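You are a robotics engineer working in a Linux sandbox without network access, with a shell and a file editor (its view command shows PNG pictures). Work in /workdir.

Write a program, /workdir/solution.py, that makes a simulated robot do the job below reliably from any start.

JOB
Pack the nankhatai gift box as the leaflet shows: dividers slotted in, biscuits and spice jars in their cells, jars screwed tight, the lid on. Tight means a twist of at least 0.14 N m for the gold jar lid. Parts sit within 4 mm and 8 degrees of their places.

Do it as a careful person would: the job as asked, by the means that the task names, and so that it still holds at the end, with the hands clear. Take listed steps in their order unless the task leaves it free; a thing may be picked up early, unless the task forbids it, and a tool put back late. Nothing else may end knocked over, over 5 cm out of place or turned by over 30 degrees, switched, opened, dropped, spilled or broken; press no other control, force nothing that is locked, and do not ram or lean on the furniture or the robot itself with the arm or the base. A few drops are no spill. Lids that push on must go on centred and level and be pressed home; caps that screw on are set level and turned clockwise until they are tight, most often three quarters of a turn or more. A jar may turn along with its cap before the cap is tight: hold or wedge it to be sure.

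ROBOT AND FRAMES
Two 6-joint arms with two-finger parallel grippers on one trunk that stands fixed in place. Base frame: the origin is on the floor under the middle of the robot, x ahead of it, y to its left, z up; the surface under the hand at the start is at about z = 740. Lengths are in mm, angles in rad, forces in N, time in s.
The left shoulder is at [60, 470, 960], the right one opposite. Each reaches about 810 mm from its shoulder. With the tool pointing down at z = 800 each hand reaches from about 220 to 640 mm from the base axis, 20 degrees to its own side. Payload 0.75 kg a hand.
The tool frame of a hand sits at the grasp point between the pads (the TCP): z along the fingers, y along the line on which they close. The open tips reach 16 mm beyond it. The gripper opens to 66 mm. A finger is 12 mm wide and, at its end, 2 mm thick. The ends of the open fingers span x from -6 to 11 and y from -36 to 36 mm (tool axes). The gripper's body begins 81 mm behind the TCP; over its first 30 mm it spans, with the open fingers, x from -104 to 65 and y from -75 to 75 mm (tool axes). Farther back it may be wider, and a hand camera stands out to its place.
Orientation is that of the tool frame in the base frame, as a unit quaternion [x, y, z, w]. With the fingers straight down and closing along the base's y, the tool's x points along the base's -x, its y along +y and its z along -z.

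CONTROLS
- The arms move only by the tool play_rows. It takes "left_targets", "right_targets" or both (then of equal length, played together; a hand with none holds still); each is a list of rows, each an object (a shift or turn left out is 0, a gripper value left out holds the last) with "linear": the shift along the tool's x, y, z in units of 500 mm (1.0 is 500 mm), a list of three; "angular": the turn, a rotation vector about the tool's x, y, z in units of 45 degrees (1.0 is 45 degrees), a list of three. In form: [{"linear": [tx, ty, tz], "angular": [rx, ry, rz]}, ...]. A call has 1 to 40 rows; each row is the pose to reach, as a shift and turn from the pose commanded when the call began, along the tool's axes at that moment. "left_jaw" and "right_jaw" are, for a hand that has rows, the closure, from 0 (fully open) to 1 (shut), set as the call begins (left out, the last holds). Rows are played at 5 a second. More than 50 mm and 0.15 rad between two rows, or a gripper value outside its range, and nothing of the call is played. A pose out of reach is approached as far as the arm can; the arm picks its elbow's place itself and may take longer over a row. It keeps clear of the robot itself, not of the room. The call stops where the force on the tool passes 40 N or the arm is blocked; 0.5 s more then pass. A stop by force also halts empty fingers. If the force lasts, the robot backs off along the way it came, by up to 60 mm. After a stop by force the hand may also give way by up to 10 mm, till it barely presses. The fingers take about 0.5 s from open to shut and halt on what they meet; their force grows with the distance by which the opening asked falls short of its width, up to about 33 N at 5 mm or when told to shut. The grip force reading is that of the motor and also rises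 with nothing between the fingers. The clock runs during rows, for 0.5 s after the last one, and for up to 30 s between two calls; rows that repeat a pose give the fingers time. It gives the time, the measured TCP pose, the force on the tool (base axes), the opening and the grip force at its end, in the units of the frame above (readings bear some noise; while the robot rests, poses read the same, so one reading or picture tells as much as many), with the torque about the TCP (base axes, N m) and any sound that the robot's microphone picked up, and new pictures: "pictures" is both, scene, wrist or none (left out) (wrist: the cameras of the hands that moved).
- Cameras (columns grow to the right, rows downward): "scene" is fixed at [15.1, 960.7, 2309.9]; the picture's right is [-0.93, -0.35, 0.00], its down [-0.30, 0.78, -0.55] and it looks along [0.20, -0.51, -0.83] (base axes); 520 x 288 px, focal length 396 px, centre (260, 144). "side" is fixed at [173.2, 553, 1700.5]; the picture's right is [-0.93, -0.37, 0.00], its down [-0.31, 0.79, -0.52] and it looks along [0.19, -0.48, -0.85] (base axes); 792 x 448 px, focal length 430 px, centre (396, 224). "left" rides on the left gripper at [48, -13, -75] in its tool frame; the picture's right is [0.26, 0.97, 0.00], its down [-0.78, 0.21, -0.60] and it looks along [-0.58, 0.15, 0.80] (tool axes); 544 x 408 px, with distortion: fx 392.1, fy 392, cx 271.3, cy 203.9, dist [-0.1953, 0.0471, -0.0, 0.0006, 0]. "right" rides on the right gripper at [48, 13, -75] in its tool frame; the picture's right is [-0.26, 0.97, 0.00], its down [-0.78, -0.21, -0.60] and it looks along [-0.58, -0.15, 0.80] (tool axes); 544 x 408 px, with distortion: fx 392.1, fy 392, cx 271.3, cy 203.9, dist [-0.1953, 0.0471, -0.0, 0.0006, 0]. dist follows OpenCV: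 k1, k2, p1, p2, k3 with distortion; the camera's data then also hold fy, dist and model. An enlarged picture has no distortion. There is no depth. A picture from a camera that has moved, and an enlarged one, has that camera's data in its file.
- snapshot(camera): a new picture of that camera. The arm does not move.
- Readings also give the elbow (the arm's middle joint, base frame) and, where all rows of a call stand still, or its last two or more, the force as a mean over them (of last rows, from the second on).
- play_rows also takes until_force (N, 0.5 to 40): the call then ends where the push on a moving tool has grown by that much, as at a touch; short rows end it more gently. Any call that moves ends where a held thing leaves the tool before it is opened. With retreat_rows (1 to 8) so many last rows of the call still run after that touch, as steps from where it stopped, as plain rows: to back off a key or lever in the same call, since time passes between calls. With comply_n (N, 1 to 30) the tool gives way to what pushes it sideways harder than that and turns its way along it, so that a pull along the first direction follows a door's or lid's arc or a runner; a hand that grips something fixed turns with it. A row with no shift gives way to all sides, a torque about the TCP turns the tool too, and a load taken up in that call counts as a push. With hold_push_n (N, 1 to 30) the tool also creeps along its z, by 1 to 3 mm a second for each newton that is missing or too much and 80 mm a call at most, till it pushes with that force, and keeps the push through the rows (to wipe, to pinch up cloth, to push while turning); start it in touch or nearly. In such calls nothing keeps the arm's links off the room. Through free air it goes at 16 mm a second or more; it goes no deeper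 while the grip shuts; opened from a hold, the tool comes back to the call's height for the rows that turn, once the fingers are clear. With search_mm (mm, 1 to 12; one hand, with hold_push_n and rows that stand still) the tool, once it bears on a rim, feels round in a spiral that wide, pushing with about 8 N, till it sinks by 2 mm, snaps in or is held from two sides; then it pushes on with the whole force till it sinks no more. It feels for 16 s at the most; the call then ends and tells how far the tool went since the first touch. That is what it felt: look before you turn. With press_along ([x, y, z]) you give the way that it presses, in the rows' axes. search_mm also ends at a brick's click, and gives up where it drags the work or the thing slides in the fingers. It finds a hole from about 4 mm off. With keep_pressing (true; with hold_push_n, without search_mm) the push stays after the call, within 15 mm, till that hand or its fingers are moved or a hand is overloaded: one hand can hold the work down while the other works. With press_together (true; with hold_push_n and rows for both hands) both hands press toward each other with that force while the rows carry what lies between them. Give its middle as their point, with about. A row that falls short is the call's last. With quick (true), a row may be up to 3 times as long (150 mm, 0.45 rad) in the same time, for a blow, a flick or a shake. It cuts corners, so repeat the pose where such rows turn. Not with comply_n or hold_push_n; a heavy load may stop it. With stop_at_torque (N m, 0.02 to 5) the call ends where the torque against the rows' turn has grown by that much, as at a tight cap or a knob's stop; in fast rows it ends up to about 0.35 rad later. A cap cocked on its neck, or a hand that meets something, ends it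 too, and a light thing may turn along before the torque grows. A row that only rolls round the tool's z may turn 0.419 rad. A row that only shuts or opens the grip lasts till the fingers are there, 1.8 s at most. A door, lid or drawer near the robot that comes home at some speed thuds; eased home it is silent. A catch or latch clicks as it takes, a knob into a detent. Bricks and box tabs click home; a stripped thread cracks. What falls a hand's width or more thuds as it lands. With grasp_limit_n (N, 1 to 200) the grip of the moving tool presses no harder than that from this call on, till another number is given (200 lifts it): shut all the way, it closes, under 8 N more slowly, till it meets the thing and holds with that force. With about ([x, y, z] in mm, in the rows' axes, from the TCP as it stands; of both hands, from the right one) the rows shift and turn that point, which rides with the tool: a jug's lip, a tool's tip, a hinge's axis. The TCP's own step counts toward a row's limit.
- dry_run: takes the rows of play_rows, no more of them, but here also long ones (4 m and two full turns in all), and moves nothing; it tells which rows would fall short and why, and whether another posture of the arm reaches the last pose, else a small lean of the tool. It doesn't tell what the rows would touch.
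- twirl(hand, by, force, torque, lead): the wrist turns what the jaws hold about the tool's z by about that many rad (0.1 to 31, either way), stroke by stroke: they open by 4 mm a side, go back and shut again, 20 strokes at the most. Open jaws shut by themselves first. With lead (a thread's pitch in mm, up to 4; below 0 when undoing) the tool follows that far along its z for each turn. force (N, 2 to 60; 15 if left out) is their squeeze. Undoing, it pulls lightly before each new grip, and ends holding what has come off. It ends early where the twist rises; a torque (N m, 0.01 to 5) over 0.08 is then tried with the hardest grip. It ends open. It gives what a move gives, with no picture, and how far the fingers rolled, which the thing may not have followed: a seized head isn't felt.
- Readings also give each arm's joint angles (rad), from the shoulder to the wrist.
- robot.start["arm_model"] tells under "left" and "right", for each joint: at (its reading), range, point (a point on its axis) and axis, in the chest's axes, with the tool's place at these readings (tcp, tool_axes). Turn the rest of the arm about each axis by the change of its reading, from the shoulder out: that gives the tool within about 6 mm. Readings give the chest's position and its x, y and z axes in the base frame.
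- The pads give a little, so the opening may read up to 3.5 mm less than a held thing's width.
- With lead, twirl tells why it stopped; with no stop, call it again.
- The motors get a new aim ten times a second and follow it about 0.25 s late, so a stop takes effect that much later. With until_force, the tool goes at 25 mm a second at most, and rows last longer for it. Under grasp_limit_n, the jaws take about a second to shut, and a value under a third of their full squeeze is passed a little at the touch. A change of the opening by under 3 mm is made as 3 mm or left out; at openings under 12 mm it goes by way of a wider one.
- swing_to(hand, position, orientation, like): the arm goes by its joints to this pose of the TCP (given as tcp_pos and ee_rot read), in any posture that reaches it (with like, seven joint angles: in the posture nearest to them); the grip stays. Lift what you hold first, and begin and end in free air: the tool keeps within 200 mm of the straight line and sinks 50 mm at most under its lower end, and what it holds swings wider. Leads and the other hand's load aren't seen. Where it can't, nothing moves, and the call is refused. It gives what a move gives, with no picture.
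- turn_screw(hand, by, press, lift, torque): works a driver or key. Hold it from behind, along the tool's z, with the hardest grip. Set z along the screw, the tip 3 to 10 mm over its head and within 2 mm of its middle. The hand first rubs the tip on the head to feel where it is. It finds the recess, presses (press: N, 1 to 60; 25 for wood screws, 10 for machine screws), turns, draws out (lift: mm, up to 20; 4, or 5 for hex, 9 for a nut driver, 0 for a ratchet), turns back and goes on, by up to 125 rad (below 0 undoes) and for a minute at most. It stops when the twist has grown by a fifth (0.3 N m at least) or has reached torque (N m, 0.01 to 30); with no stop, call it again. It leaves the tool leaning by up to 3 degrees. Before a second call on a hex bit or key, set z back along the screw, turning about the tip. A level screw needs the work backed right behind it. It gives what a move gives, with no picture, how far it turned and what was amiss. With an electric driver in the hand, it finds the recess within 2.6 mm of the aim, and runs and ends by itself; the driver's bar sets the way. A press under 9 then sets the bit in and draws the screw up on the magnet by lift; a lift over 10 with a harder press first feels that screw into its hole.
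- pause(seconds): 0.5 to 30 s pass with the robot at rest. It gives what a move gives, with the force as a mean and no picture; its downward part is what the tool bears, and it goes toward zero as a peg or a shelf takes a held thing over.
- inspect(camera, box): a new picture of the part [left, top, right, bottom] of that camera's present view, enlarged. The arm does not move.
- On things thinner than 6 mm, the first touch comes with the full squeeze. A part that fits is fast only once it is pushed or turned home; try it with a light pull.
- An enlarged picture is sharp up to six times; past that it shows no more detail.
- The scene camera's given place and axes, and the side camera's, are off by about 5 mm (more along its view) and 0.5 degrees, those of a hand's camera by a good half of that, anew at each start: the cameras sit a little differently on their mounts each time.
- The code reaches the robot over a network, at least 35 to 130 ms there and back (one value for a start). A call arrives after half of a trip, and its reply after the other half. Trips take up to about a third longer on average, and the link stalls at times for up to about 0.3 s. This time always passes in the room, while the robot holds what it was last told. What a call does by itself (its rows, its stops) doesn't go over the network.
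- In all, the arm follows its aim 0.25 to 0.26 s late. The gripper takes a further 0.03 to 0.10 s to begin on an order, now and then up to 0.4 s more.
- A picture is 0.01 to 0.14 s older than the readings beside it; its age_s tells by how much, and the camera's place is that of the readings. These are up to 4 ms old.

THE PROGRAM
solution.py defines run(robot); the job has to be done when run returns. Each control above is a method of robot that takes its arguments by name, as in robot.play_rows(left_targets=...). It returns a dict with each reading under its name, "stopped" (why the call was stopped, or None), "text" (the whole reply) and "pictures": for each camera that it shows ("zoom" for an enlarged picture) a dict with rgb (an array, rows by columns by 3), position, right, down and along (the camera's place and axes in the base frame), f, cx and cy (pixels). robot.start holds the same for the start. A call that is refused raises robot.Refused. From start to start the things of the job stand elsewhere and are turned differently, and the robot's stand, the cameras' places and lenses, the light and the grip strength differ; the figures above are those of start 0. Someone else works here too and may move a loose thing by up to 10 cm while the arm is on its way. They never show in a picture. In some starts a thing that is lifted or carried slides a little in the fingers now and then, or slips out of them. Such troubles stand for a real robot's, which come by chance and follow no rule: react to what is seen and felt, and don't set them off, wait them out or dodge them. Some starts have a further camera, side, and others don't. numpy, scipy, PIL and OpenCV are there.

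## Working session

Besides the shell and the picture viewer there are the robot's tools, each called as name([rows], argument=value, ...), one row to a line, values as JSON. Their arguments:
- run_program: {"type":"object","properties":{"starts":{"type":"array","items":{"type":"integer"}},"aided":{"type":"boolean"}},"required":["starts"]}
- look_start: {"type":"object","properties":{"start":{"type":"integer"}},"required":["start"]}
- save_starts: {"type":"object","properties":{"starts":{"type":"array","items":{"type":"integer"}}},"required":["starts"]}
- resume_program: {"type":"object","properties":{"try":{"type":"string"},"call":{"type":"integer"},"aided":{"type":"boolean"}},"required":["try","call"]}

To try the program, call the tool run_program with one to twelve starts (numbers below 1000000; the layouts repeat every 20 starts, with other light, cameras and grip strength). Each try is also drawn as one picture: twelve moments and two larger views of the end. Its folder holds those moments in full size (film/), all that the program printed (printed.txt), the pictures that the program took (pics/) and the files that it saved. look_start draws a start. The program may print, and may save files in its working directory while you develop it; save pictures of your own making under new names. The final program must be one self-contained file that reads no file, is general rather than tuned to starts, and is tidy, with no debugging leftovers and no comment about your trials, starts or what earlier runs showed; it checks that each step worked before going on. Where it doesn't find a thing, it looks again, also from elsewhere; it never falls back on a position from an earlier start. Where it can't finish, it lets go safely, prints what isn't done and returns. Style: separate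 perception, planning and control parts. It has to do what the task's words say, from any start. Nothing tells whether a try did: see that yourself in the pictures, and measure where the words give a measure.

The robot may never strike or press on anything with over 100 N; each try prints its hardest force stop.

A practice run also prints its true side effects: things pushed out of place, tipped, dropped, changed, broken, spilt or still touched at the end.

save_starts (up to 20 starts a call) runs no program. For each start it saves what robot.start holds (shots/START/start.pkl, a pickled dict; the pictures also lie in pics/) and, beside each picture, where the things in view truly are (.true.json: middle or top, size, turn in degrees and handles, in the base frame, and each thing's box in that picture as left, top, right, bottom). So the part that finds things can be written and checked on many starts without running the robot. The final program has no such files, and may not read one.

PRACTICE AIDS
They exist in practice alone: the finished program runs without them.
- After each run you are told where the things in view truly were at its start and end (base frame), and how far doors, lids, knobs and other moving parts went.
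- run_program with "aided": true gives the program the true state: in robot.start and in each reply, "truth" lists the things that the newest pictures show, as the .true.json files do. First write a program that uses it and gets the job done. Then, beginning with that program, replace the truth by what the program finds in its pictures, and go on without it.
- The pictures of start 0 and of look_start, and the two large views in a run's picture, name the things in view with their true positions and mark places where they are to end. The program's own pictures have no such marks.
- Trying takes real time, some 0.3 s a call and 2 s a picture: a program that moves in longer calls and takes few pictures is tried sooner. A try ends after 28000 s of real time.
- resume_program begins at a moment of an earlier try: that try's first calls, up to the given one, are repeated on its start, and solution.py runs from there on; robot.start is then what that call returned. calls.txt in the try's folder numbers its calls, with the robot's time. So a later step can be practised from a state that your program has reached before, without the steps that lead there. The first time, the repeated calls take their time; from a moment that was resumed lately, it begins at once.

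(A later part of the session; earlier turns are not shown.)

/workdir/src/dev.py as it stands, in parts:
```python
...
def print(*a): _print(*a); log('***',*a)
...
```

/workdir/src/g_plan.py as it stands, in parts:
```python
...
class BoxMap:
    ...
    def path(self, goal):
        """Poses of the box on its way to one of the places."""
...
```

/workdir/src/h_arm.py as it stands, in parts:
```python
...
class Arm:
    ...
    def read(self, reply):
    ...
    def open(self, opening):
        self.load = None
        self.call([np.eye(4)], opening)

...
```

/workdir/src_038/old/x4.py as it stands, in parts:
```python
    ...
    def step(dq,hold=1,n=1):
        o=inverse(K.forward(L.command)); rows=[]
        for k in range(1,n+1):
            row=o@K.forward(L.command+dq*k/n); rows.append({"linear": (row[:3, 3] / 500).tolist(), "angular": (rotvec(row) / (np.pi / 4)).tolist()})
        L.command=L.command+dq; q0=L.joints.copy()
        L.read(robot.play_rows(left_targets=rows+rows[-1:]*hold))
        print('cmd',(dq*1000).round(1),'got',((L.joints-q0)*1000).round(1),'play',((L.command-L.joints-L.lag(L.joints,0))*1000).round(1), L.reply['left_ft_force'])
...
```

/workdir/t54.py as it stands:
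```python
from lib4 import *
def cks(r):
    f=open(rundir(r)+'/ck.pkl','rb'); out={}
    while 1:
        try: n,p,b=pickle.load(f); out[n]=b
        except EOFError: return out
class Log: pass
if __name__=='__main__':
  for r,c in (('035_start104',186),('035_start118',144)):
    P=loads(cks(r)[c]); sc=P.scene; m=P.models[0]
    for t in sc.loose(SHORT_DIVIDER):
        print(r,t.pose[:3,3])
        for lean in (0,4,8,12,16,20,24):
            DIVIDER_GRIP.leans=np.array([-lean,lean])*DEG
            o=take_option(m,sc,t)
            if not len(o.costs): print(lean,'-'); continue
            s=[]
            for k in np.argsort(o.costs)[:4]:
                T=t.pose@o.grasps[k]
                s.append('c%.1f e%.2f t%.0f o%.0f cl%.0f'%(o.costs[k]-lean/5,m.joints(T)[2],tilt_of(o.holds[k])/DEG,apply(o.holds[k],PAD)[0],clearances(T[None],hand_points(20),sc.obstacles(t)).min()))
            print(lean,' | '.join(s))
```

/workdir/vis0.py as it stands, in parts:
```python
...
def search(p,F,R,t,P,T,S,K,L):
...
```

```bash
cd /workdir; sed -n 260,480p src/i_job.py; cat src/dev.py
```

```text
            elif is_slight(difference(thing.pose, before), 4, 5 * DEG):
                break
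        else:
            raise Trouble(f"the {thing.kind.name} isn't seen clearly")
        arm.move(thing.pose @ shifted(grasp, (thing.shape.top - grip.tips + 3) * EZ))
        arm.move(thing.pose @ grasp, step=6)
        arm.shut(grip)
        arm.load = Load(thing, grip, pinched(inverse(thing.pose) @ arm.tool, grasp), thing.pose)

    @staticmethod
    def lift(arm):
        load = arm.load
        for height in (24, 14, 14):
            arm.rise(height)
            if (load.thing.pose - load.origin)[2, 3] > 14:
                return
        raise Trouble(f"the {load.thing.kind.name} is stuck")

    def nudge(self, arm, step):
        """Slides the held thing to the middle of its cell."""
        thing = arm.load.thing
        place = min(self.scene.box @ step.place @ thing.shape.alike, key=lambda at: norm(difference(at, thing.pose)))
        now = flat_pose(*thing.middle[:2], place[2, 3], yaw_of(thing.pose))
        arm.reach(shifted(place, EZ) @ inverse(now) @ arm.tool)
        self.let_go(arm)
        thing.pose, thing.packed = place, step

    def put(self, arm, step):
        thing = arm.load.thing
        for attempt in range(6):
            place = self.line_up(arm, step)
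            if self.lower(arm, place) < arm.load.grip.slack + 0.3 * attempt:
                break
            print(f"The {thing.kind.name} has caught on something.")
            arm.relax()
            arm.rise(24)
            if step.jar:
                self.measure(arm.other, self.scene.packed_for(step.jar))
        else:
            raise Trouble(f"the {thing.kind.name} won't go in")
        self.let_go(arm)
        thing.pose, thing.packed = flat_pose(*thing.pose[:2, 3], place[2, 3], yaw_of(thing.pose)), step

    def line_up(self, arm, step):
        """Brings the held thing over its place, sees both in one picture and gives that place."""
        scene, load = self.scene, arm.load
        grip, trust = load.grip, {}
        for _ in range(6):
            cost, place = plan_place(arm.model, scene, load.thing, step, load.hold)
            if not np.isfinite(cost):
                raise Trouble(f"the place of the {load.thing.kind.name} is out of reach")
            target = shifted(scene.box @ place, grip.hover * EZ) @ load.hold
            self.go(arm, target)
            if not arm.holds(grip):
                raise Trouble(f"the {load.thing.kind.name} has slipped out")
            picture = arm.picture()
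            load.hold = refit_hold(picture, arm.tool, load.thing.shape, load.hold)
            if not scene.refit_box(picture, **trust):
                self.find_box(arm.other)
                trust = {"leeway": 8, "weakest": -1}
                self.bring_box(step, [Option(arm.model, load.hold[None], load.hold[None], np.zeros(1))])
            elif is_slight(difference(shifted(scene.box @ place, grip.hover * EZ) @ load.hold, target), 4, 3 * DEG):
                return scene.box @ place
        raise Trouble(f"the {load.thing.kind.name} can't be lined up")

    @staticmethod
    def lower(arm, place):
        """Lowers the held thing, seats it and gives the height over its place at which it has come to rest."""
        thing, grip, hold = arm.load.thing, arm.load.grip, arm.load.hold

        def height():
            return (thing.pose - place)[2, 3]

        def tool_at(level):
            return shifted(place, level * EZ) @ hold

        arm.reach(tool_at(grip.entry + 4))
        for level in sorted({max(grip.entry - 10, grip.drop), grip.drop}, reverse=True):
            arm.move(tool_at(level), step=4, touch=True)
            if height() > level + 6.5:
                arm.wiggle(tool_at(height() - 7))
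                arm.move(tool_at(level), step=4, touch=True)
            if height() > level + 6.5:
                return np.inf
        if grip.press:
            with suppress(Blocked):
                arm.press(tool_at(0), grip.press)
                if height() > grip.slack:
                    arm.wiggle(tool_at(height() - 3))
                arm.press(tool_at(0), grip.press)
        elif norm((thing.pose - place)[:2, 3]) > 1.2:
            arm.reach(tool_at(grip.drop))
        return height()

    @staticmethod
    def let_go(arm):
        shape, grip = arm.load.thing.shape, arm.load.grip
        arm.relax()
        arm.open(grip.release)
        arm.rise(shape.top - grip.tips + 12)

    def check_part(self, arm, thing, step):
        self.check_box(arm, thing)
        if step.jar and thing.packed:
            jar = self.scene.packed_for(step.jar)
            jar.shape, jar.pose = CLOSED_JAR, shifted(jar.pose, (thing.pose - jar.pose)[:3, 3] * [1, 1, 0])
            self.scene.things.remove(thing)

    def check_lid(self, arm, lid):
        """A lid whose foot is down at the box's floor is home, even if the press has pushed both aside a little."""
        scene = self.scene
        self.locate(arm, lid)
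        if np.all(scene.misfit(lid, STEPS[-1]) < (25, 3, 15)) and tilt_of(lid.pose) < 1.5 * DEG:
            seen = lid.pose
            scene.move_box(facing_like(seen, scene.box))
            lid.pose, lid.packed = seen, STEPS[-1]
        else:
            print("The box lid isn't home.")
            lid.packed = None

    def tighten(self, step):
        """Screws a cap down, stroke by stroke; the jar's corners wedge in its cell and hold it."""
        scene, grip = self.scene, TWIST_GRIP
        jar = scene.packed_for(step.jar)
        arm = min(self.arms, key=lambda arm: twist_costs(arm.model, scene.box, step))
        self.go(arm, upright(arm.model, apply(jar.pose, (grip.tips + 25) * EZ), -ROLL_LIMIT), grip.opening)
        picture = arm.picture()
        is_seen = scene.refit_box(picture)
        cap = Thing(JAR_CAP, jar.pose @ pose(CAP_SET_ON * EZ))
        if not (is_seen and CAP.is_clear(scene.refit(cap, picture, [2.5, 2.5, 1.5, 0.01, 0.01, 0.01], jar))):
            raise Trouble(f"the lid of the {jar.kind.name} isn't where it was")
        axis = apply(scene.box @ step.jar.place, grip.tips * EZ)
        middle, turned, was_stiff = cap.pose[:2, 3], 0.0, False
        for _ in range(5):
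            arm.reach(upright(arm.model, np.r_[middle, axis[2]], -ROLL_LIMIT))
            arm.shut(grip)
            is_stiff = self.stroke(arm, axis)
            arm.relax()
            middle, turned = apply(arm.tool, PAD)[:2], turned + arm.joints[5] + ROLL_LIMIT
            if is_stiff and (was_stiff or turned > self.FULL_THREAD):
                jar.shape = TIGHT_JAR
                square = upright(arm.model, apply(arm.tool, FINGER_END), arm.joints[5] - WEDGE_TURN)
                arm.move(square, touch=True)
                arm.reach(shifted(square, (axis - apply(square, FINGER_END)) * [1, 1, 0] + EZ))
                arm.relax()
                break
            was_stiff = is_stiff
            arm.open(grip.release)
            arm.rise(9)
            arm.follow([np.r_[arm.joints[:5], -ROLL_LIMIT]])
        jar.pose = flat_pose(*apply(arm.tool, PAD)[:2], jar.pose[2, 3], yaw_of(scene.box))
        arm.open(grip.release)
        arm.rise(25)
        self.check_box(arm)

    def stroke(self, arm, axis):
        """Rolls the wrist clockwise round the axis; True once the twist is over its mark beyond the readings' doubt.

        The hand presses harder while the twist lasts, so that the box doesn't turn. The stroke ends
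        early where the fingers slip off the cap's middle or slide down it.
        """
        twists, gap = np.zeros(2), arm.gap
        while arm.joints[5] < ROLL_LIMIT - 0.2 and (twists > 0.1).sum() < 12:
            roll = 0.3 if twists[-1] < 0.05 and twists[-2] < 0.09 else 0.06
            arm.press(upright(arm.model, axis, arm.joints[5] + roll), TWIST_GRIP.press + 0.3 * (twists > 0.1).sum(), roll)
            twists = np.r_[twists, arm.twist()]
            if (twists[-2:].min() > self.TIGHT + 0.06
                    or any(twists[-count:].mean() > self.TIGHT + 0.075 / count ** 0.5 for count in range(3, 9))):
                return True
            if apply(arm.tool, FINGER_END)[2] < axis[2] - 5 or arm.gap < gap - 1.3:
                break
        return False

    def free_hands(self):
        """Puts back what is held, lets go and rises."""
        for arm in self.arms:
            load = arm.load
            arm.relax()
            if load and arm.holds(load.grip):
                if norm((load.thing.pose - load.origin)[:2, 3]) > 10:
                    self.go(arm, shifted(load.origin, 30 * EZ) @ load.hold)
                    arm.reach(shifted(load.origin, 12 * EZ) @ load.hold)
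                arm.move(load.origin @ load.hold, step=5, touch=True)
                if (load.thing.pose - load.origin)[2, 3] > 4:
                    arm.wiggle(load.origin @ load.hold)
                self.let_go(arm)
                continue
            if load:
                fallen = load.thing.pose
                load.thing.pose = flat_pose(*fallen[:2, 3], load.origin[2, 3], yaw_of(fallen))
            arm.open(min(arm.gap + 10, Arm.OPEN))
            if arm.tool[2, 3] < TABLE + 110:
                arm.rise(50)

    def recover(self):
        try:
            self.free_hands()
            arm = self.nearest_arm(self.scene.box[:3, 3])
            lids = list(filter(self.scene.is_inside, self.scene.loose(BOX_LID)))
            self.check_lid(arm, *lids) if lids else self.check_box(arm)
            self.follow_traces()
        except Trouble as trouble:
            print(f"More trouble: {trouble}.")


def run(robot):
    packer = Packer(robot)
    try:
        packer.work()
    except Exception as trouble:
        print(f"Giving up: {trouble}.")
    try:
        if any(arm.load for arm in packer.arms):
            packer.free_hands()
        for arm in packer.arms:
            packer.park(arm)
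    except Trouble as trouble:
        print(f"The hands aren't clear: {trouble}.")
    left = [step.name for step in packer.scene.to_do()]
    print("Not done: " + "; ".join(left) + "." if left else "The box is packed and closed.")


# ---- development aids
import pickle, time, os, sys, builtins, functools
np.set_printoptions(precision=1,suppress=True,linewidth=200)
def fmt(d): return '['+' '.join('%.1f'%v for v in np.r_[d[:3],d[3:]/DEG])+']'
class D: dz=np.zeros(3); truth=None; n=0; f=None; last=None; tag=[]; fits=[]; npic=0; t=0
_print=print
def log(*a): D.log.write(' '.join(str(x) for x in a)+'\n'); D.log.flush()
def print(*a): _print(*a); log('***',*a)
class Log:
    def __init__(s,robot): s._r=robot; s.start=robot.start; s.Refused=robot.Refused
    def __getattr__(s,n):
        def f(**kw):
            r=getattr(s._r,n)(**kw); D.n+=1; D.t=r.get('t',D.t)
            if 't' in r: D.last=r
            if 'truth' in r: D.truth=r['truth']
            extra=[l for l in r['text'].split('\n') if not l.startswith(('left_','right_','t:','chest','pictures','truth','taken','left joints','right joints'))]
            extra=[l for l in extra if not l.startswith('stops so far')]
            if r['stopped'] or extra: log('   !!',D.n,r['stopped'],extra)
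            return r
        return f
def _named():
    g={k:v for k,v in globals().items() if isinstance(v,(Kind,Shape,Grip,type)) and getattr(v,'__module__',None)==Kind.__module__}
    g.update({'STEP%d'%i:s for i,s in enumerate(STEPS)}); return g
def dumps(o):
    import io; names={id(v):k for k,v in _named().items()}; f=io.BytesIO()
    p=type('P',(pickle.Pickler,),{'persistent_id':lambda s,o:'robot' if isinstance(o,Log) else names.get(id(o))})(f); p.dump(o); return f.getvalue()
def loads(b,robot=None):
    import io; g=_named(); g['robot']=robot
    return type('U',(pickle.Unpickler,),{'persistent_load':lambda s,p:g[p]})(io.BytesIO(b)).load()
def wrap(owner,name,after=None,before=None):
    raw=owner[name] if isinstance(owner,dict) else owner.__dict__[name]; static=isinstance(raw,staticmethod); fn=raw.__func__ if static else raw
    def w(*a,**k):
        D.tag.append(name)
        try:
            b=before(*a,**k) if before else None
            r=fn(*a,**k)
        finally: D.tag.pop()
        if after: after(r,b,*a,**k)
        return r
    if isinstance(owner,dict): owner[name]=w
    else: setattr(owner,name,staticmethod(w) if static else w)
G=globals()
def _pic(p,_,arm):
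    D.npic+=1; q=dict(rgb=cv2.imencode('.jpg',p.rgb.astype(np.uint8),[1,97,cv2.IMWRITE_JPEG_SAMPLING_FACTOR,cv2.IMWRITE_JPEG_SAMPLING_FACTOR_444])[1].tobytes(),f=p.focal[0],fy=p.focal[1],cx=p.centre[0]+.5,cy=p.centre[1]+.5,dist=p.dist)
    pickle.dump((D.npic,'/'.join(D.tag),arm.side,q,p.camera,arm.cast.copy(),arm.tool,arm.gap,dumps((D.packer.scene,arm.load))),D.f); D.f.flush()
    if D.truth: pickle.dump((D.npic,D.truth),D.tf); D.tf.flush()
D.all=[]
def _fit(r,*a,**k): D.all.append(r); D.fit=r
def fs(): return '%d/%d'%(D.fit.matched,D.fit.seen)
def install():
    Packer.PATIENCE=10
    work=Packer.work
    def _work(s):
        try: work(s)
        except Exception:
            import traceback; print(traceback.format_exc()); raise
    Packer.work=_work
    wrap(Arm,'picture',_pic); wrap(G,'fit_outline',_fit)
    for n in ('look_closely','find_box','measure','check_box','grasp','lift','nudge','put','line_up','survey','follow_traces','recover','tighten'): wrap(Scout if n in Scout.__dict__ else Packer,n)
    wrap(G,'fit_box',lambda r,*a: setattr(D,'fit',r or D.fit))
    wrap(Scout,'sight_box',lambda r,_,s,arm,c,v: log('  p%d sight'%D.npic,arm.side,fs(),r is not None,'cost %.0f'%c.cost))
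    wrap(G,'search_box',lambda r,*a: log('  p%d search_box'%D.npic,r and ('%d/%d'%(r.matched,r.seen),r.pose[:3,3],round(yaw_of(r.pose)/DEG))))
    wrap(G,'fit_resting',lambda r,_,ps,shape,spot,*a: 'take_stock' in D.tag or log('  p%d resting %d/%d'%(D.npic,r.matched,r.seen),fmt(difference(r.pose@pose(shape.middle*EZ),spot)),'z %.1f'%r.pose[2,3]))
    wrap(Scene,'take_stock',lambda r,b,s,p: log('  p%d stock'%D.npic,[(t.kind.name[:6],*t.pose[:3,3].round().astype(int).tolist(),round(tilt_of(t.pose)/DEG)) for t in s.things if t not in b],'missing',[k.name for k in KINDS if s.missing(k)]),lambda s,p:list(s.things))
    wrap(Scene,'refit_box',lambda r,b,s,*a,**k: log('  p%d box'%D.npic,fs(),'w%.2f'%D.fit.weakest,fmt(difference(D.fit.pose,b)),'' if r else 'BAD'),lambda s,*a,**k:s.box)
    def _refit(r,b,s,t,*a):
        f='%d/%d'%(r.matched,r.seen); bad='' if t.shape.is_clear(r) else 'BAD'
        if t.packed:
            at=inverse(s.box)@(r.pose if bad else t.pose); d=min((difference(at,p) for p in s.place_for(t.packed)@t.shape.alike),key=lambda d:norm(d[3:]))
            log('    p%d in box'%D.npic,t.kind.name,f,fmt(d),'moved',(r.pose-b)[:2,3],bad,'' if s.is_in_place(t) else 'OFF')
        else: log('  p%d refit'%D.npic,t.kind.name,f,fmt(difference(r.pose if bad else t.pose,b)),bad)
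    wrap(Scene,'refit',_refit,lambda s,t,*a:t.pose)
    wrap(G,'refit_hold',lambda r,_,p,tool,shape,hold: log('  p%d held'%D.npic,*['%d/%d'%(f.matched,f.seen) for f in D.all],fmt(difference(inverse(r),inverse(hold))),'BAD' if r is hold else ''),lambda *a: D.all.clear())
    wrap(Arm,'move',lambda r,_,arm,T,*a,**k: set(D.tag)&{'lower','grasp','lift','nudge','tighten','slide_box'} and log('     move c%d'%D.n,fmt(difference(arm.tool,T)),'e%.2f'%arm.joints[2],'tilt %.0f'%(tilt_of(T)/DEG),'gap',arm.gap))
    def _press(r,b,arm,T,f,roll=0):
        if roll: D.dz=(arm.tool-T)[:3,3]; D.gap=arm.gap
        else: log('     press',f,fmt(difference(arm.tool,T)),D.last[arm.side+'_ft_force'])
    wrap(Arm,'press',_press)
    def _follow(r,b,arm,path,touch=False,**k): D.ff.append((arm.side,'/'.join(D.tag),touch,arm.load and arm.load.thing.kind.name,b,np.array(path[-3:]),D.cmd,D.drag,arm.joints.copy()))
    def _play(r,b,arm,*a,**k): D.cmd,D.drag=arm.command.copy(),arm.drag.copy()
    D.ff=[]; wrap(Arm,'play',_play); wrap(Arm,'follow',_follow,lambda arm,*a,**k:(arm.joints.copy(),arm.command.copy(),arm.drag.copy()))
    wrap(Arm,'wiggle',lambda r,b,arm,T: log('     wiggle',fmt(difference(arm.tool,T))))
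    wrap(Arm,'shut',lambda r,b,arm,g: log('     shut c%d'%D.n,arm.gap,fmt(difference(arm.tool,b))),lambda arm,g:arm.tool)
    wrap(Arm,'twist',lambda r,_,arm: D.fits.append('%.0f'%(r*100)))
    def _stroke(r,b,s,arm,axis): log('     stroke',r,D.dz,'q%.2f'%arm.joints[5],'gap',arm.gap,':',' '.join(D.fits)); D.fits.clear()
    wrap(Packer,'stroke',_stroke)
    wrap(Packer,'lower',lambda r,_,arm,place: log('  lower %.1f'%r,fmt(difference(arm.tool@inverse(arm.load.hold),place))))
    wrap(Packer,'slide_box',None,lambda s,arm,sl: log('SLIDE',arm.side,sl.path[0][:2,3],round(yaw_of(sl.path[0])/DEG),'->',sl.path[-1][:2,3],round(yaw_of(sl.path[-1])/DEG),len(sl.path)))
    def _do(s,step):
        pickle.dump((D.n,D.npic,dumps(s)),D.ck); D.ck.flush(); log('STEP',STEPS.index(step),step.name,'call',D.n,'t %.0f'%D.t,'real %.0f'%(time.time()-D.t0))
    wrap(Packer,'do',None,_do)
    wrap(Scout,'locate',None,lambda s,arm,t: log('  locate',arm.side,t.kind.name,t.pose[:3,3]))
    def _init(r,_,s,robot):
        D.packer=s
        if RESUME:
            f=open('/workdir/runs/%s/ck.pkl'%RESUME[0],'rb')
            while D.n!=RESUME[1]: D.n,D.npic,b=pickle.load(f)
            s.__dict__.update(loads(b,robot).__dict__); s.explore=lambda:None; del s.__dict__['explore']; Scout.explore=lambda s:None
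    wrap(Scout,'__init__',_init)
RESUME=None
_run=run
def run(robot):
    D.f=open('pics.pkl','wb'); D.ck=open('ck.pkl','wb'); D.tf=open('truth.pkl','wb'); D.log=open('dev.txt','w'); D.t0=time.time(); install()
    if RESUME:
        st=pickle.load(open('/workdir/shots/0/start.pkl','rb')); robot.start.setdefault('arm_model',st['arm_model']); robot.start['pictures']=st['pictures']
    try: _run(Log(robot))
    finally: pickle.dump(D.ff,open('ff.pkl','wb'))
    log('END calls',D.n,'pics',D.npic,'t %.0f'%D.t,'real %.0f'%(time.time()-D.t0))
```

```bash
cd /workdir; cp -r src src_040; cat t70.py; cat show.py; cat lg.sh; cat lib4.py; cat sub.py; ls runs/040_start169 runs/040_start169/film
```

```text
from t54 import *
import os
for d in sorted(glob.glob('/workdir/runs/03[589]_*')+glob.glob('/workdir/runs/040_*')):
    r=os.path.basename(d)
    try: K=cks(r); R=raw(r); P=loads(K[min(K)])
    except Exception as e: continue
    sc=P.scene; s=r[4:]
    for arm in P.arms:
        ps=[getpic(v) for v in R.values() if v[1]=='sight_box' and v[2]==arm.side][-11:]
        rgb=[]
        for p in ps:
            px=p.project(apply(sc.box, grid(range(-60, 61, 10), range(-55, 56, 10), [BOX_FLOOR]))); rgb.append(sample(p.rgb,px[None])[0][p.shows(px)])
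        rgb=np.vstack(rgb); ok=rgb.max(1)<245
        cu=np.median(tones(rgb[ok]),0)-WHITE if ok.any() else np.zeros(3)
        sv=[getpic(v) for v in R.values() if v[1]=='survey' and v[2]==arm.side][:9]
        v=TopView(sv,TABLE+3,np.array([[260,-600],[700,600]]),5); t=v.tones[v.seen>0]; m=np.median(t,0)
        for _ in range(4): m=np.median(t[np.all(abs(t-m)[:,:2]<.1,1)],0)
        s+='  | clip %.2f dcast %5.2f %5.2f %5.2f wood %.2f %.2f %.2f'%(1-ok.mean(),*(cu-arm.cast),*m)
    print(s)
from lib4 import *
r=sys.argv[1]; R=raw(int(r) if r.isdigit() else r); ns=[int(x) for x in sys.argv[2:]]
sheet([overlay(getpic(R[n]),1.5 if len(ns)<=4 else 1) for n in ns],2 if len(ns)<=4 else 3)
#!/bin/bash
# lg.sh run from to : compact log between two patterns
sed -n "/$2/,/$3/p" runs/$1/dev.txt | grep -v "in box.*moved \[ *-\?0\.[0-9]* *-\?0\.[0-9]* *\]  $" | grep -v " sight " | sed 's/^ *//; s/ gap [0-9.]*$//; s/the commanded pose.*//' | cut -c1-${4:-170}
import pickle,cv2,numpy as np,glob,time,io,sys
exec(''.join(open(f'/workdir/src/{n}.py').read() for n in ('a_geom','b_vision','c_parts','d_find','e_calib','f_scene','g_plan','h_arm','i_job')))
from mont import mont
np.set_printoptions(precision=1,suppress=True,linewidth=200)
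_l=open('/workdir/lib2.py').read(); exec(_l[_l.index('def ray'):_l.index('def log(')])
def fmt(d): return '['+' '.join('%.1f'%v for v in np.r_[d[:3],d[3:]/DEG])+']'
def loads(b):
    g=dict(globals()); g.update({'STEP%d'%i:s for i,s in enumerate(STEPS)}); g['robot']=None
    return type('U',(pickle.Unpickler,),{'persistent_load':lambda s,p:g[p]})(io.BytesIO(b)).load()
def rundir(r): return glob.glob('/workdir/runs/%03d_*'%r)[0] if isinstance(r,int) else '/workdir/runs/'+r
def raw(r):
    f=open(rundir(r)+'/pics.pkl','rb'); out={}
    while 1:
        try: v=pickle.load(f); out[v[0]]=v
        except EOFError: return out
def getpic(v):
    n,tag,side,q,cam,cast,tool,gap,st=v; q=dict(q); q['rgb']=cv2.imdecode(np.frombuffer(q['rgb'],np.uint8),1)
    p=Picture(q,cam,cast); p.n=n; p.tag=tag; p.side=side; p.tool=tool; p.gap=gap; p.scene,p.load=loads(st); return fingers(p)
def overlay(p,k=1.5,things=True):
    sc=p.scene; im=draw(p,box_outline,sc.box if sc.box is not None else np.eye(4),k,col=(255,255,0))
    for t in sc.things if things else []:
        P=p.tool@inverse(p.load.hold) if p.load and p.load.thing is t else t.pose
        if (P[:3,3]-p.camera[:3,3])@p.camera[:3,2]>30: draw(p,t.shape.outline,P,k,im,(0,255,0))
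    cv2.putText(im,str(p.n),(5,20),0,.7,(0,255,255),2); return im
def sheet(ims,cols,name='v/o.png'):
    h=max(i.shape[0] for i in ims); w=max(i.shape[1] for i in ims); rows=-(-len(ims)//cols); out=np.zeros((rows*h,cols*w,3),np.uint8)
    for i,m in enumerate(ims): out[i//cols*h:i//cols*h+m.shape[0],i%cols*w:i%cols*w+m.shape[1]]=m
    cv2.imwrite('/workdir/'+name,out)
import os; os.chdir('/workdir')
def sub(f,a,b,n=1):
    f='src/'+[x for x in os.listdir('src') if x.startswith(f) and x.endswith('.py')][0]
    s=open(f).read(); assert s.count(a)>=1,(f,a); assert n==0 or s.count(a)==1,('many',f,a); open(f,'w').write(s.replace(a,b))
def between(f,a,b,new):
    f='src/'+[x for x in os.listdir('src') if x.startswith(f) and x.endswith('.py')][0]
    s=open(f).read(); i=s.index(a); j=s.index(b,i) if b else len(s); open(f,'w').write(s[:i]+new+s[j:])
runs/040_start169:
calls.txt
ck.pkl
dev.txt
ff.pkl
film
film.png
pics
pics.pkl
printed.txt
solution.py
truth.pkl

runs/040_start169/film:
00_0s.png
01_40s.png
02_83s.png
03_107s.png
04_182s.png
05_271s.png
06_432s.png
07_593s.png
08_822s.png
09_961s.png
10_1121s.png
11_1289s.png
```

```bash
cd /workdir; grep -n -E "STEP|\*\*\*|!!|stock" runs/040_start169/dev.txt | cut -c1-260 | head -40; echo; grep -n -E "STEP|\*\*\*|!!|stock" runs/040_start163/dev.txt | cut -c1-260 | tail -50
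```

```text
24:  p41 stock [('saffro', 382, 357, 749, 0), ('pistac', 392, 189, 748, 1), ('box li', 543, -237, 749, 0), ('clove ', 423, 446, 745, 12), ('rose b', 427, -428, 740, 0), ('long d', 509, 306, 746, 0), ('jar li', 284, 367, 749, 7), ('cardam', 329, -233, 750, 0), 
25:STEP 1 long divider in its place call 86 t 136 real 424
50:STEP 0 long divider in its place call 117 t 229 real 700
79:STEP 3 short divider in its place call 153 t 311 real 904
87:   !! 162 stopped in row 7 (left hand): the held thing left the tool; the commanded pose is now the measured one ['stopped in row 7 (left hand): the held thing left the tool; the commanded pose is now the measured one']
88:*** Trouble: stopped in row 7 (left hand): the held thing left the tool; the commanded pose is now the measured one.
90:STEP 3 short divider in its place call 169 t 362 real 1047
94:*** Trouble: the short divider is no longer where it was.
96:  p61 stock [] missing ['short divider']
97:  p62 stock [('short ', 527, 273, 751, 0)] missing []
98:STEP 3 short divider in its place call 183 t 406 real 1125
102:*** Trouble: the short divider is no longer where it was.
104:  p66 stock [] missing ['short divider']
105:  p67 stock [] missing ['short divider']
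106:  p68 stock [] missing ['short divider']
107:STEP 3 short divider in its place call 199 t 455 real 1198
127:STEP 2 short divider in its place call 221 t 503 real 1271
128:  p90 stock [] missing ['short divider']
129:  p108 stock [] missing ['short divider']
130:*** Trouble: no short divider is to be found.
132:STEP 2 short divider in its place call 303 t 612 real 1421
133:  p127 stock [] missing ['short divider']
134:  p145 stock [] missing ['short divider']
135:*** Trouble: no short divider is to be found.
137:STEP 2 short divider in its place call 385 t 722 real 1575
138:  p164 stock [] missing ['short divider']
139:  p182 stock [] missing ['short divider']
140:*** Trouble: no short divider is to be found.
142:STEP 2 short divider in its place call 467 t 830 real 1726
143:  p201 stock [] missing ['short divider']
144:  p219 stock [] missing ['short divider']
145:*** Trouble: no short divider is to be found.
147:STEP 2 short divider in its place call 549 t 943 real 1883
148:  p238 stock [] missing ['short divider']
149:  p256 stock [] missing ['short divider']
150:*** Trouble: no short divider is to be found.
152:STEP 2 short divider in its place call 631 t 1057 real 2040
153:  p275 stock [] missing ['short divider']
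154:  p293 stock [] missing ['short divider']
155:*** Trouble: no short divider is to be found.

159:STEP 4 saffron jar in its place call 236 t 510 real 1265
178:STEP 6 clove jar in its place call 256 t 541 real 1312
199:STEP 7 lid on the saffron jar call 277 t 580 real 1359
224:STEP 8 lid on the pistachio jar call 302 t 618 real 1415
246:STEP 9 lid on the clove jar call 324 t 649 real 1460
269:STEP 12 clove jar screwed tight call 347 t 690 real 1514
291:STEP 11 pistachio jar screwed tight call 396 t 778 real 1678
316:STEP 10 saffron jar screwed tight call 447 t 864 real 1847
337:STEP 15 cardamom biscuit in its place call 498 t 951 real 2008
360:STEP 18 cocoa biscuit in its place call 522 t 993 real 2063
384:STEP 17 rose biscuit in its place call 545 t 1030 real 2116
392:   !! 554 stopped in row 18 (right hand): the held thing left the tool; the commanded pose is now the measured one ['stopped in row 18 (right hand): the held thing left the tool; the commanded pose is now the measured one']
393:*** Trouble: stopped in row 18 (right hand): the held thing left the tool; the commanded pose is now the measured one.
406:*** The cocoa biscuit isn't in its place.
407:STEP 18 cocoa biscuit in its place call 568 t 1071 real 2169
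428:STEP 17 rose biscuit in its place call 588 t 1106 real 2222
432:*** Trouble: the rose biscuit is no longer where it was.
439:  p134 stock [] missing ['rose biscuit']
440:  p135 stock [('rose b', 290, 10, 741, 26)] missing []
441:STEP 16 cardamom biscuit in its place call 603 t 1130 real 2261
469:STEP 17 rose biscuit in its place call 630 t 1172 real 2319
488:*** Trouble: the rose biscuit is no longer where it was.
500:  p157 stock [] missing ['rose biscuit']
501:  p158 stock [] missing ['rose biscuit']
502:  p159 stock [] missing ['rose biscuit']
503:STEP 17 rose biscuit in its place call 669 t 1237 real 2422
513:   !! 681 stopped in row 5 (right hand): the held thing left the tool; the commanded pose is now the measured one ['stopped in row 5 (right hand): the held thing left the tool; the commanded pose is now the measured one']
514:*** Trouble: stopped in row 5 (right hand): the held thing left the tool; the commanded pose is now the measured one.
524:STEP 17 rose biscuit in its place call 697 t 1298 real 2510
536:   !! 711 stopped in row 5 (right hand): the held thing left the tool; the commanded pose is now the measured one ['stopped in row 5 (right hand): the held thing left the tool; the commanded pose is now the measured one']
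537:*** Trouble: stopped in row 5 (right hand): the held thing left the tool; the commanded pose is now the measured one.
538:   !! 714 stopped in row 2 (right hand): the held thing left the tool; the commanded pose is now the measured one ['stopped in row 2 (right hand): the held thing left the tool; the commanded pose is now the measured one']
539:*** More trouble: stopped in row 2 (right hand): the held thing left the tool; the commanded pose is now the measured one.
540:STEP 17 rose biscuit in its place call 714 t 1328 real 2556
542:   !! 715 stopped in row 3 (right hand): the held thing left the tool; the commanded pose is now the measured one ['stopped in row 3 (right hand): the held thing left the tool; the commanded pose is now the measured one']
543:*** Trouble: stopped in row 3 (right hand): the held thing left the tool; the commanded pose is now the measured one.
553:*** The pistachio jar isn't in its place.
556:STEP 5 pistachio jar in its place call 726 t 1350 real 2591
581:STEP 17 rose biscuit in its place call 747 t 1377 real 2632
585:*** Trouble: the rose biscuit is no longer where it was.
593:  p181 stock [] missing ['rose biscuit']
594:  p182 stock [] missing ['rose biscuit']
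595:  p183 stock [] missing ['rose biscuit']
596:STEP 13 cocoa biscuit in its place call 763 t 1398 real 2660
600:   !! 769 stopped in row 5 (right hand): the force on the tool passed its limit at 40 N (the readings are from after the stop); the commanded pose is now the measured one ["right hand out of reach, approached as far as the arm can: row 5 (row 5: the arm wo
601:*** Trouble: stopped in row 5 (right hand): the force on the tool passed its limit at 40 N (the readings are from after the stop); the commanded pose is now the measured one.
609:STEP 13 cocoa biscuit in its place call 777 t 1428 real 2698
613:   !! 783 stopped in row 6 (right hand): the force on the tool passed its limit at 46 N (the readings are from after the stop); the commanded pose is now the measured one ['stopped in row 6 (right hand): the force on the tool passed its limit at 46 N (the 
614:*** Trouble: stopped in row 6 (right hand): the force on the tool passed its limit at 46 N (the readings are from after the stop); the commanded pose is now the measured one.
624:*** Not done: cocoa biscuit in its place; rose biscuit in its place; rose biscuit in its place; box lid in its place.
```

```bash
cd /workdir; ./lg.sh 040_start169 "call 153" "call 221"; sed -n 155,168p runs/040_start169/calls.txt | cut -c1-200; python3 show.py 040_start169 55 56 57 58 59 60 61 62 63
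```

```text
STEP 3 short divider in its place call 153 t 311 real 904
locate left short divider [550.  307.7 746.1]
p55 resting 104/108 [-5.8 -0.5 2.0 0.0 0.1 -0.2] z 748.1
p56 refit short divider 49/54 [0.5 0.0 0.4 -0.0 0.2 0.1] 
move c158 [-0.9 -0.1 -0.3 0.1 0.1 -0.2] e1.30 tilt 0
move c159 [0.2 0.0 1.5 0.0 -0.1 -0.1] e1.30 tilt 0
shut c160 1.5 [0.3 -0.1 -0.5 -0.1 -0.1 0.2]
move c161 [-1.3 1.4 -6.0 0.2 0.7 0.2] e1.30 tilt 0
!! 162 stopped in row 7 (left hand): the held thing left the tool; 
*** Trouble: stopped in row 7 (left hand): the held thing left the tool; 
p57 box 404/490 w0.68 [-0.1 0.1 -0.0 0.0 0.0 -0.0] 
STEP 3 short divider in its place call 169 t 362 real 1047
locate left short divider [510.3 234.1 748.5]
p58 resting 9/102 [-1.8 -13.5 -0.1 0.0 -0.0 -2.3] z 748.3
p59 resting 10/82 [20.8 -10.7 0.0 -0.0 -0.0 14.2] z 748.5
*** Trouble: the short divider is no longer where it was.
p60 box 410/491 w0.66 [0.3 0.1 0.1 0.0 -0.0 -0.0] 
p61 stock [] missing ['short divider']
p62 stock [('short ', 527, 273, 751, 0)] missing []
STEP 3 short divider in its place call 183 t 406 real 1125
locate left short divider [527.1 272.9 751.3]
p63 resting 41/101 [4.8 1.9 0.5 0.0 0.0 -0.7] z 751.8
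p64 resting 30/92 [8.1 0.8 -0.5 -0.0 -0.0 -0.6] z 750.9
*** Trouble: the short divider is no longer where it was.
p65 box 416/490 w0.71 [-0.7 -0.2 -0.1 -0.0 0.1 0.0] 
p66 stock [] missing ['short divider']
p67 stock [] missing ['short divider']
p68 stock [] missing ['short divider']
STEP 3 short divider in its place call 199 t 455 real 1198
locate left short divider [590.2 307.7 746. ]
p69 resting 98/102 [-5.7 0.2 2.2 0.0 0.0 -0.0] z 748.2
p70 refit short divider 57/59 [0.5 0.0 0.5 -0.0 0.3 0.0] 
move c204 [1.0 0.7 0.1 -0.0 -0.1 0.2] e1.03 tilt 0
move c205 [-1.4 0.2 -3.5 0.1 0.4 -0.2] e1.04 tilt 0
shut c206 1.5 [0.3 -0.1 0.1 0.1 -0.1 0.0]
move c207 [0.9 0.2 -1.8 0.1 -0.1 -0.1] e1.03 tilt 1
p71 held 15/18 15/18 15/18 15/18 [-0.0 -0.1 0.0 -0.0 -0.0 -0.0] 
p71 box 120/140 w0.78 [-0.5 0.1 -0.4 0.1 0.0 -0.1] 
move c210 [1.2 0.2 -0.5 0.2 -0.1 -0.1] e1.35 tilt 0
move c211 [0.4 -1.1 -0.4 -0.2 0.2 -0.1] e1.35 tilt 0
move c212 [1.1 0.3 -0.7 0.2 -0.2 0.4] e1.36 tilt 0
move c213 [-0.5 0.1 1.7 -0.4 -0.3 0.0] e1.37 tilt 0
move c214 [0.1 -1.0 2.5 -0.4 -0.2 -0.2] e1.37 tilt 0
press 8 [-0.1 -1.0 2.4 -0.2 -0.1 -0.1] [-1.2, 1.4, 10.1]
press 8 [-0.2 -0.9 2.3 -0.2 -0.1 -0.1] [-0.4, 1.1, 13.3]
lower 2.3 [-0.2 -1.0 2.3 -0.2 -0.1 -0.1]
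p72 box 471/563 w0.70 [1.4 0.2 0.1 0.1 -0.2 0.2] 
STEP 2 short divider in its place call 221 t 503 real 1271
155 335.7 s snapshot
156 346.0 s play_rows
157 346.1 s snapshot
158 347.3 s play_rows
159 348.6 s play_rows
160 349.6 s play_rows
161 351.1 s play_rows
162 353.6 s play_rows
163 354.6 s play_rows
164 355.3 s play_rows
165 357.9 s play_rows
166 358.8 s play_rows
167 359.6 s play_rows
168 362.0 s play_rows
```

View /workdir/v/o.png

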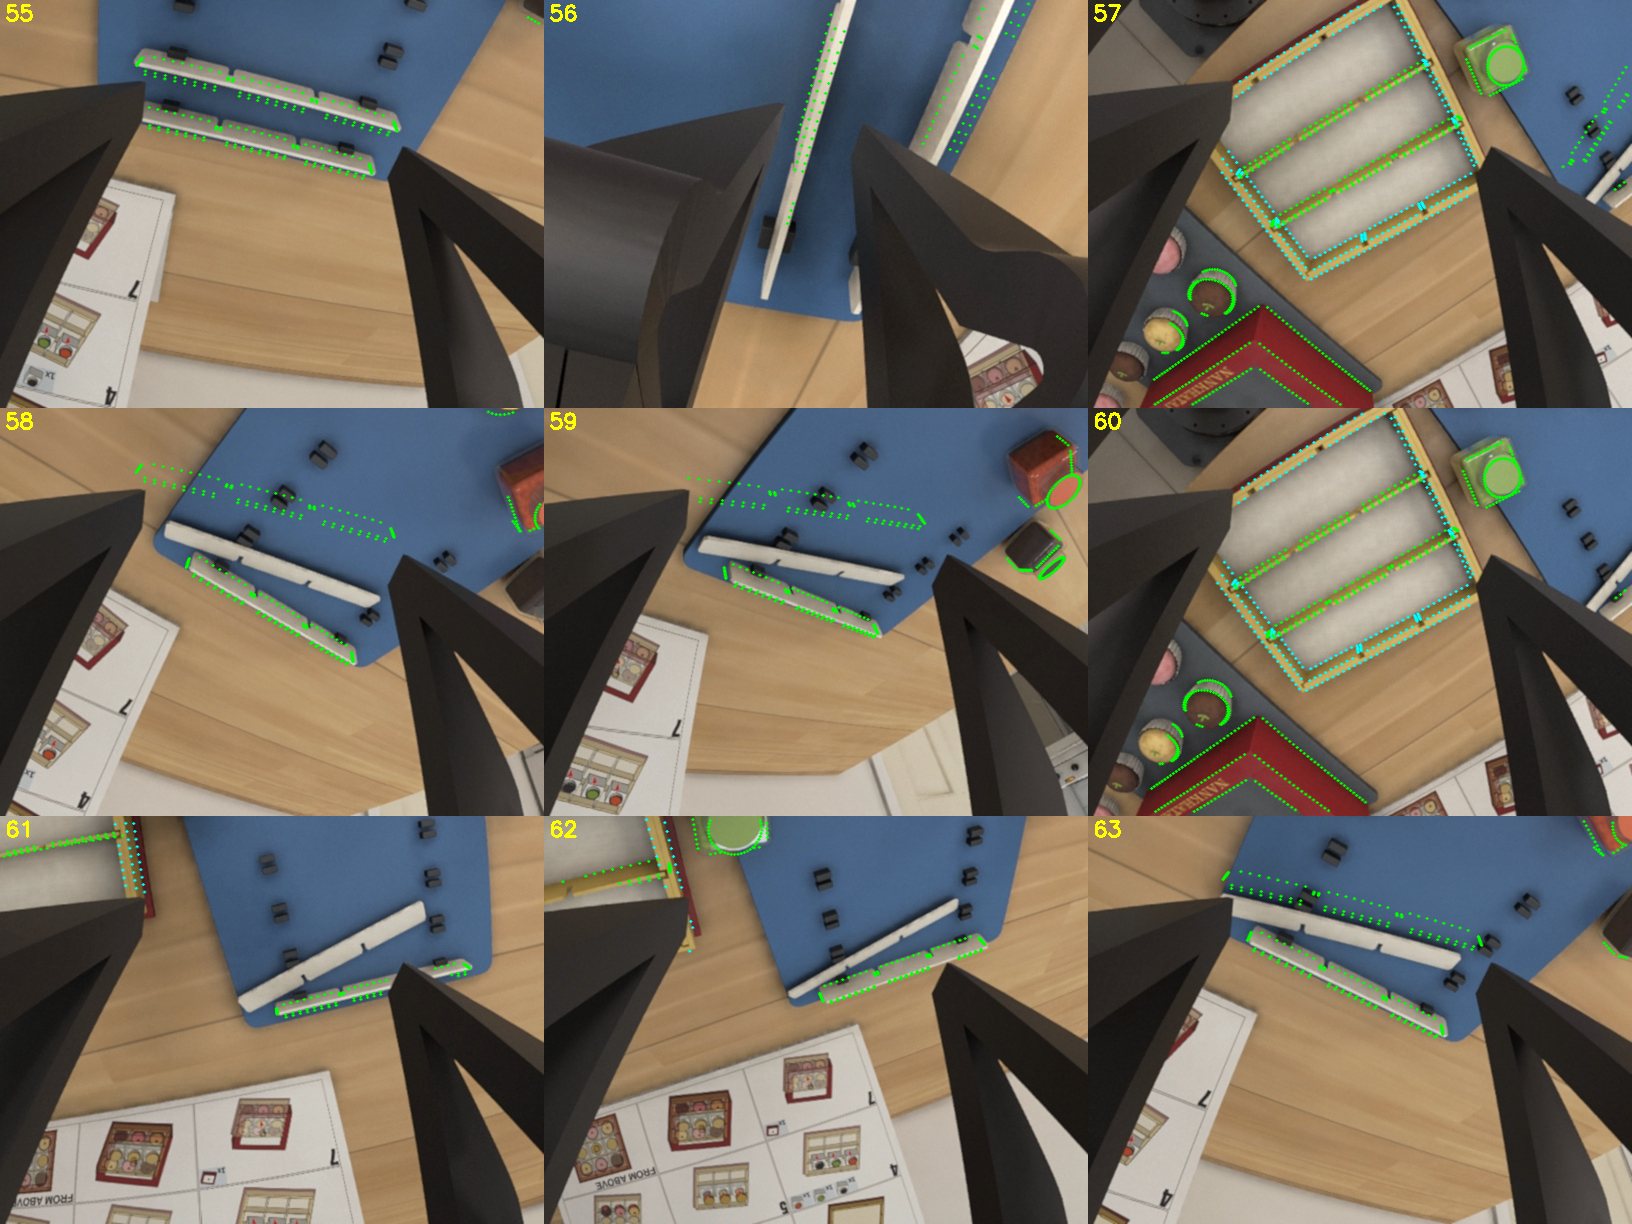

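```bash
cd /workdir; python3 - <<'E'
import glob,re,os
tot=0;n=0
for d in sorted(glob.glob('runs/0[34]*')):
    f=d+'/dev.txt'
    if not os.path.exists(f): continue
    L=open(f).read().split('\n'); step=None; out=[]; 
    if not any('END' in l for l in L): continue
    steps=sum(l.startswith('STEP') for l in L)
    for i,l in enumerate(L):
        if l.startswith('STEP'): step=l; i0=i
        if '!!' in l and 'held thing left' in l:
            ctx=[x.split()[0] for x in L[i0:i] if x.strip() and not x.strip().startswith('p')]
            k=ctx[::-1].index('shut') if 'shut' in ctx else -1
            out.append('%s@%s after%d'%(' '.join(step.split()[2:4]),re.search(r'row (\d+)',l).group(1),k))
    print(os.path.basename(d),steps,out)
E
```

```text
030_start60 9 []
030_start62 9 []
030_start63 12 []
030_start65 10 []
030_start66 7 []
030_start69 10 []
031_start80 22 ['rose biscuit@7 after1']
031_start82 16 []
031_start83 12 []
031_start85 10 []
031_start86 23 ['clove jar@4 after0']Traceback (most recent call last):
  File "<stdin>", line 14, in <module>
AttributeError: 'NoneType' object has no attribute 'split'
```

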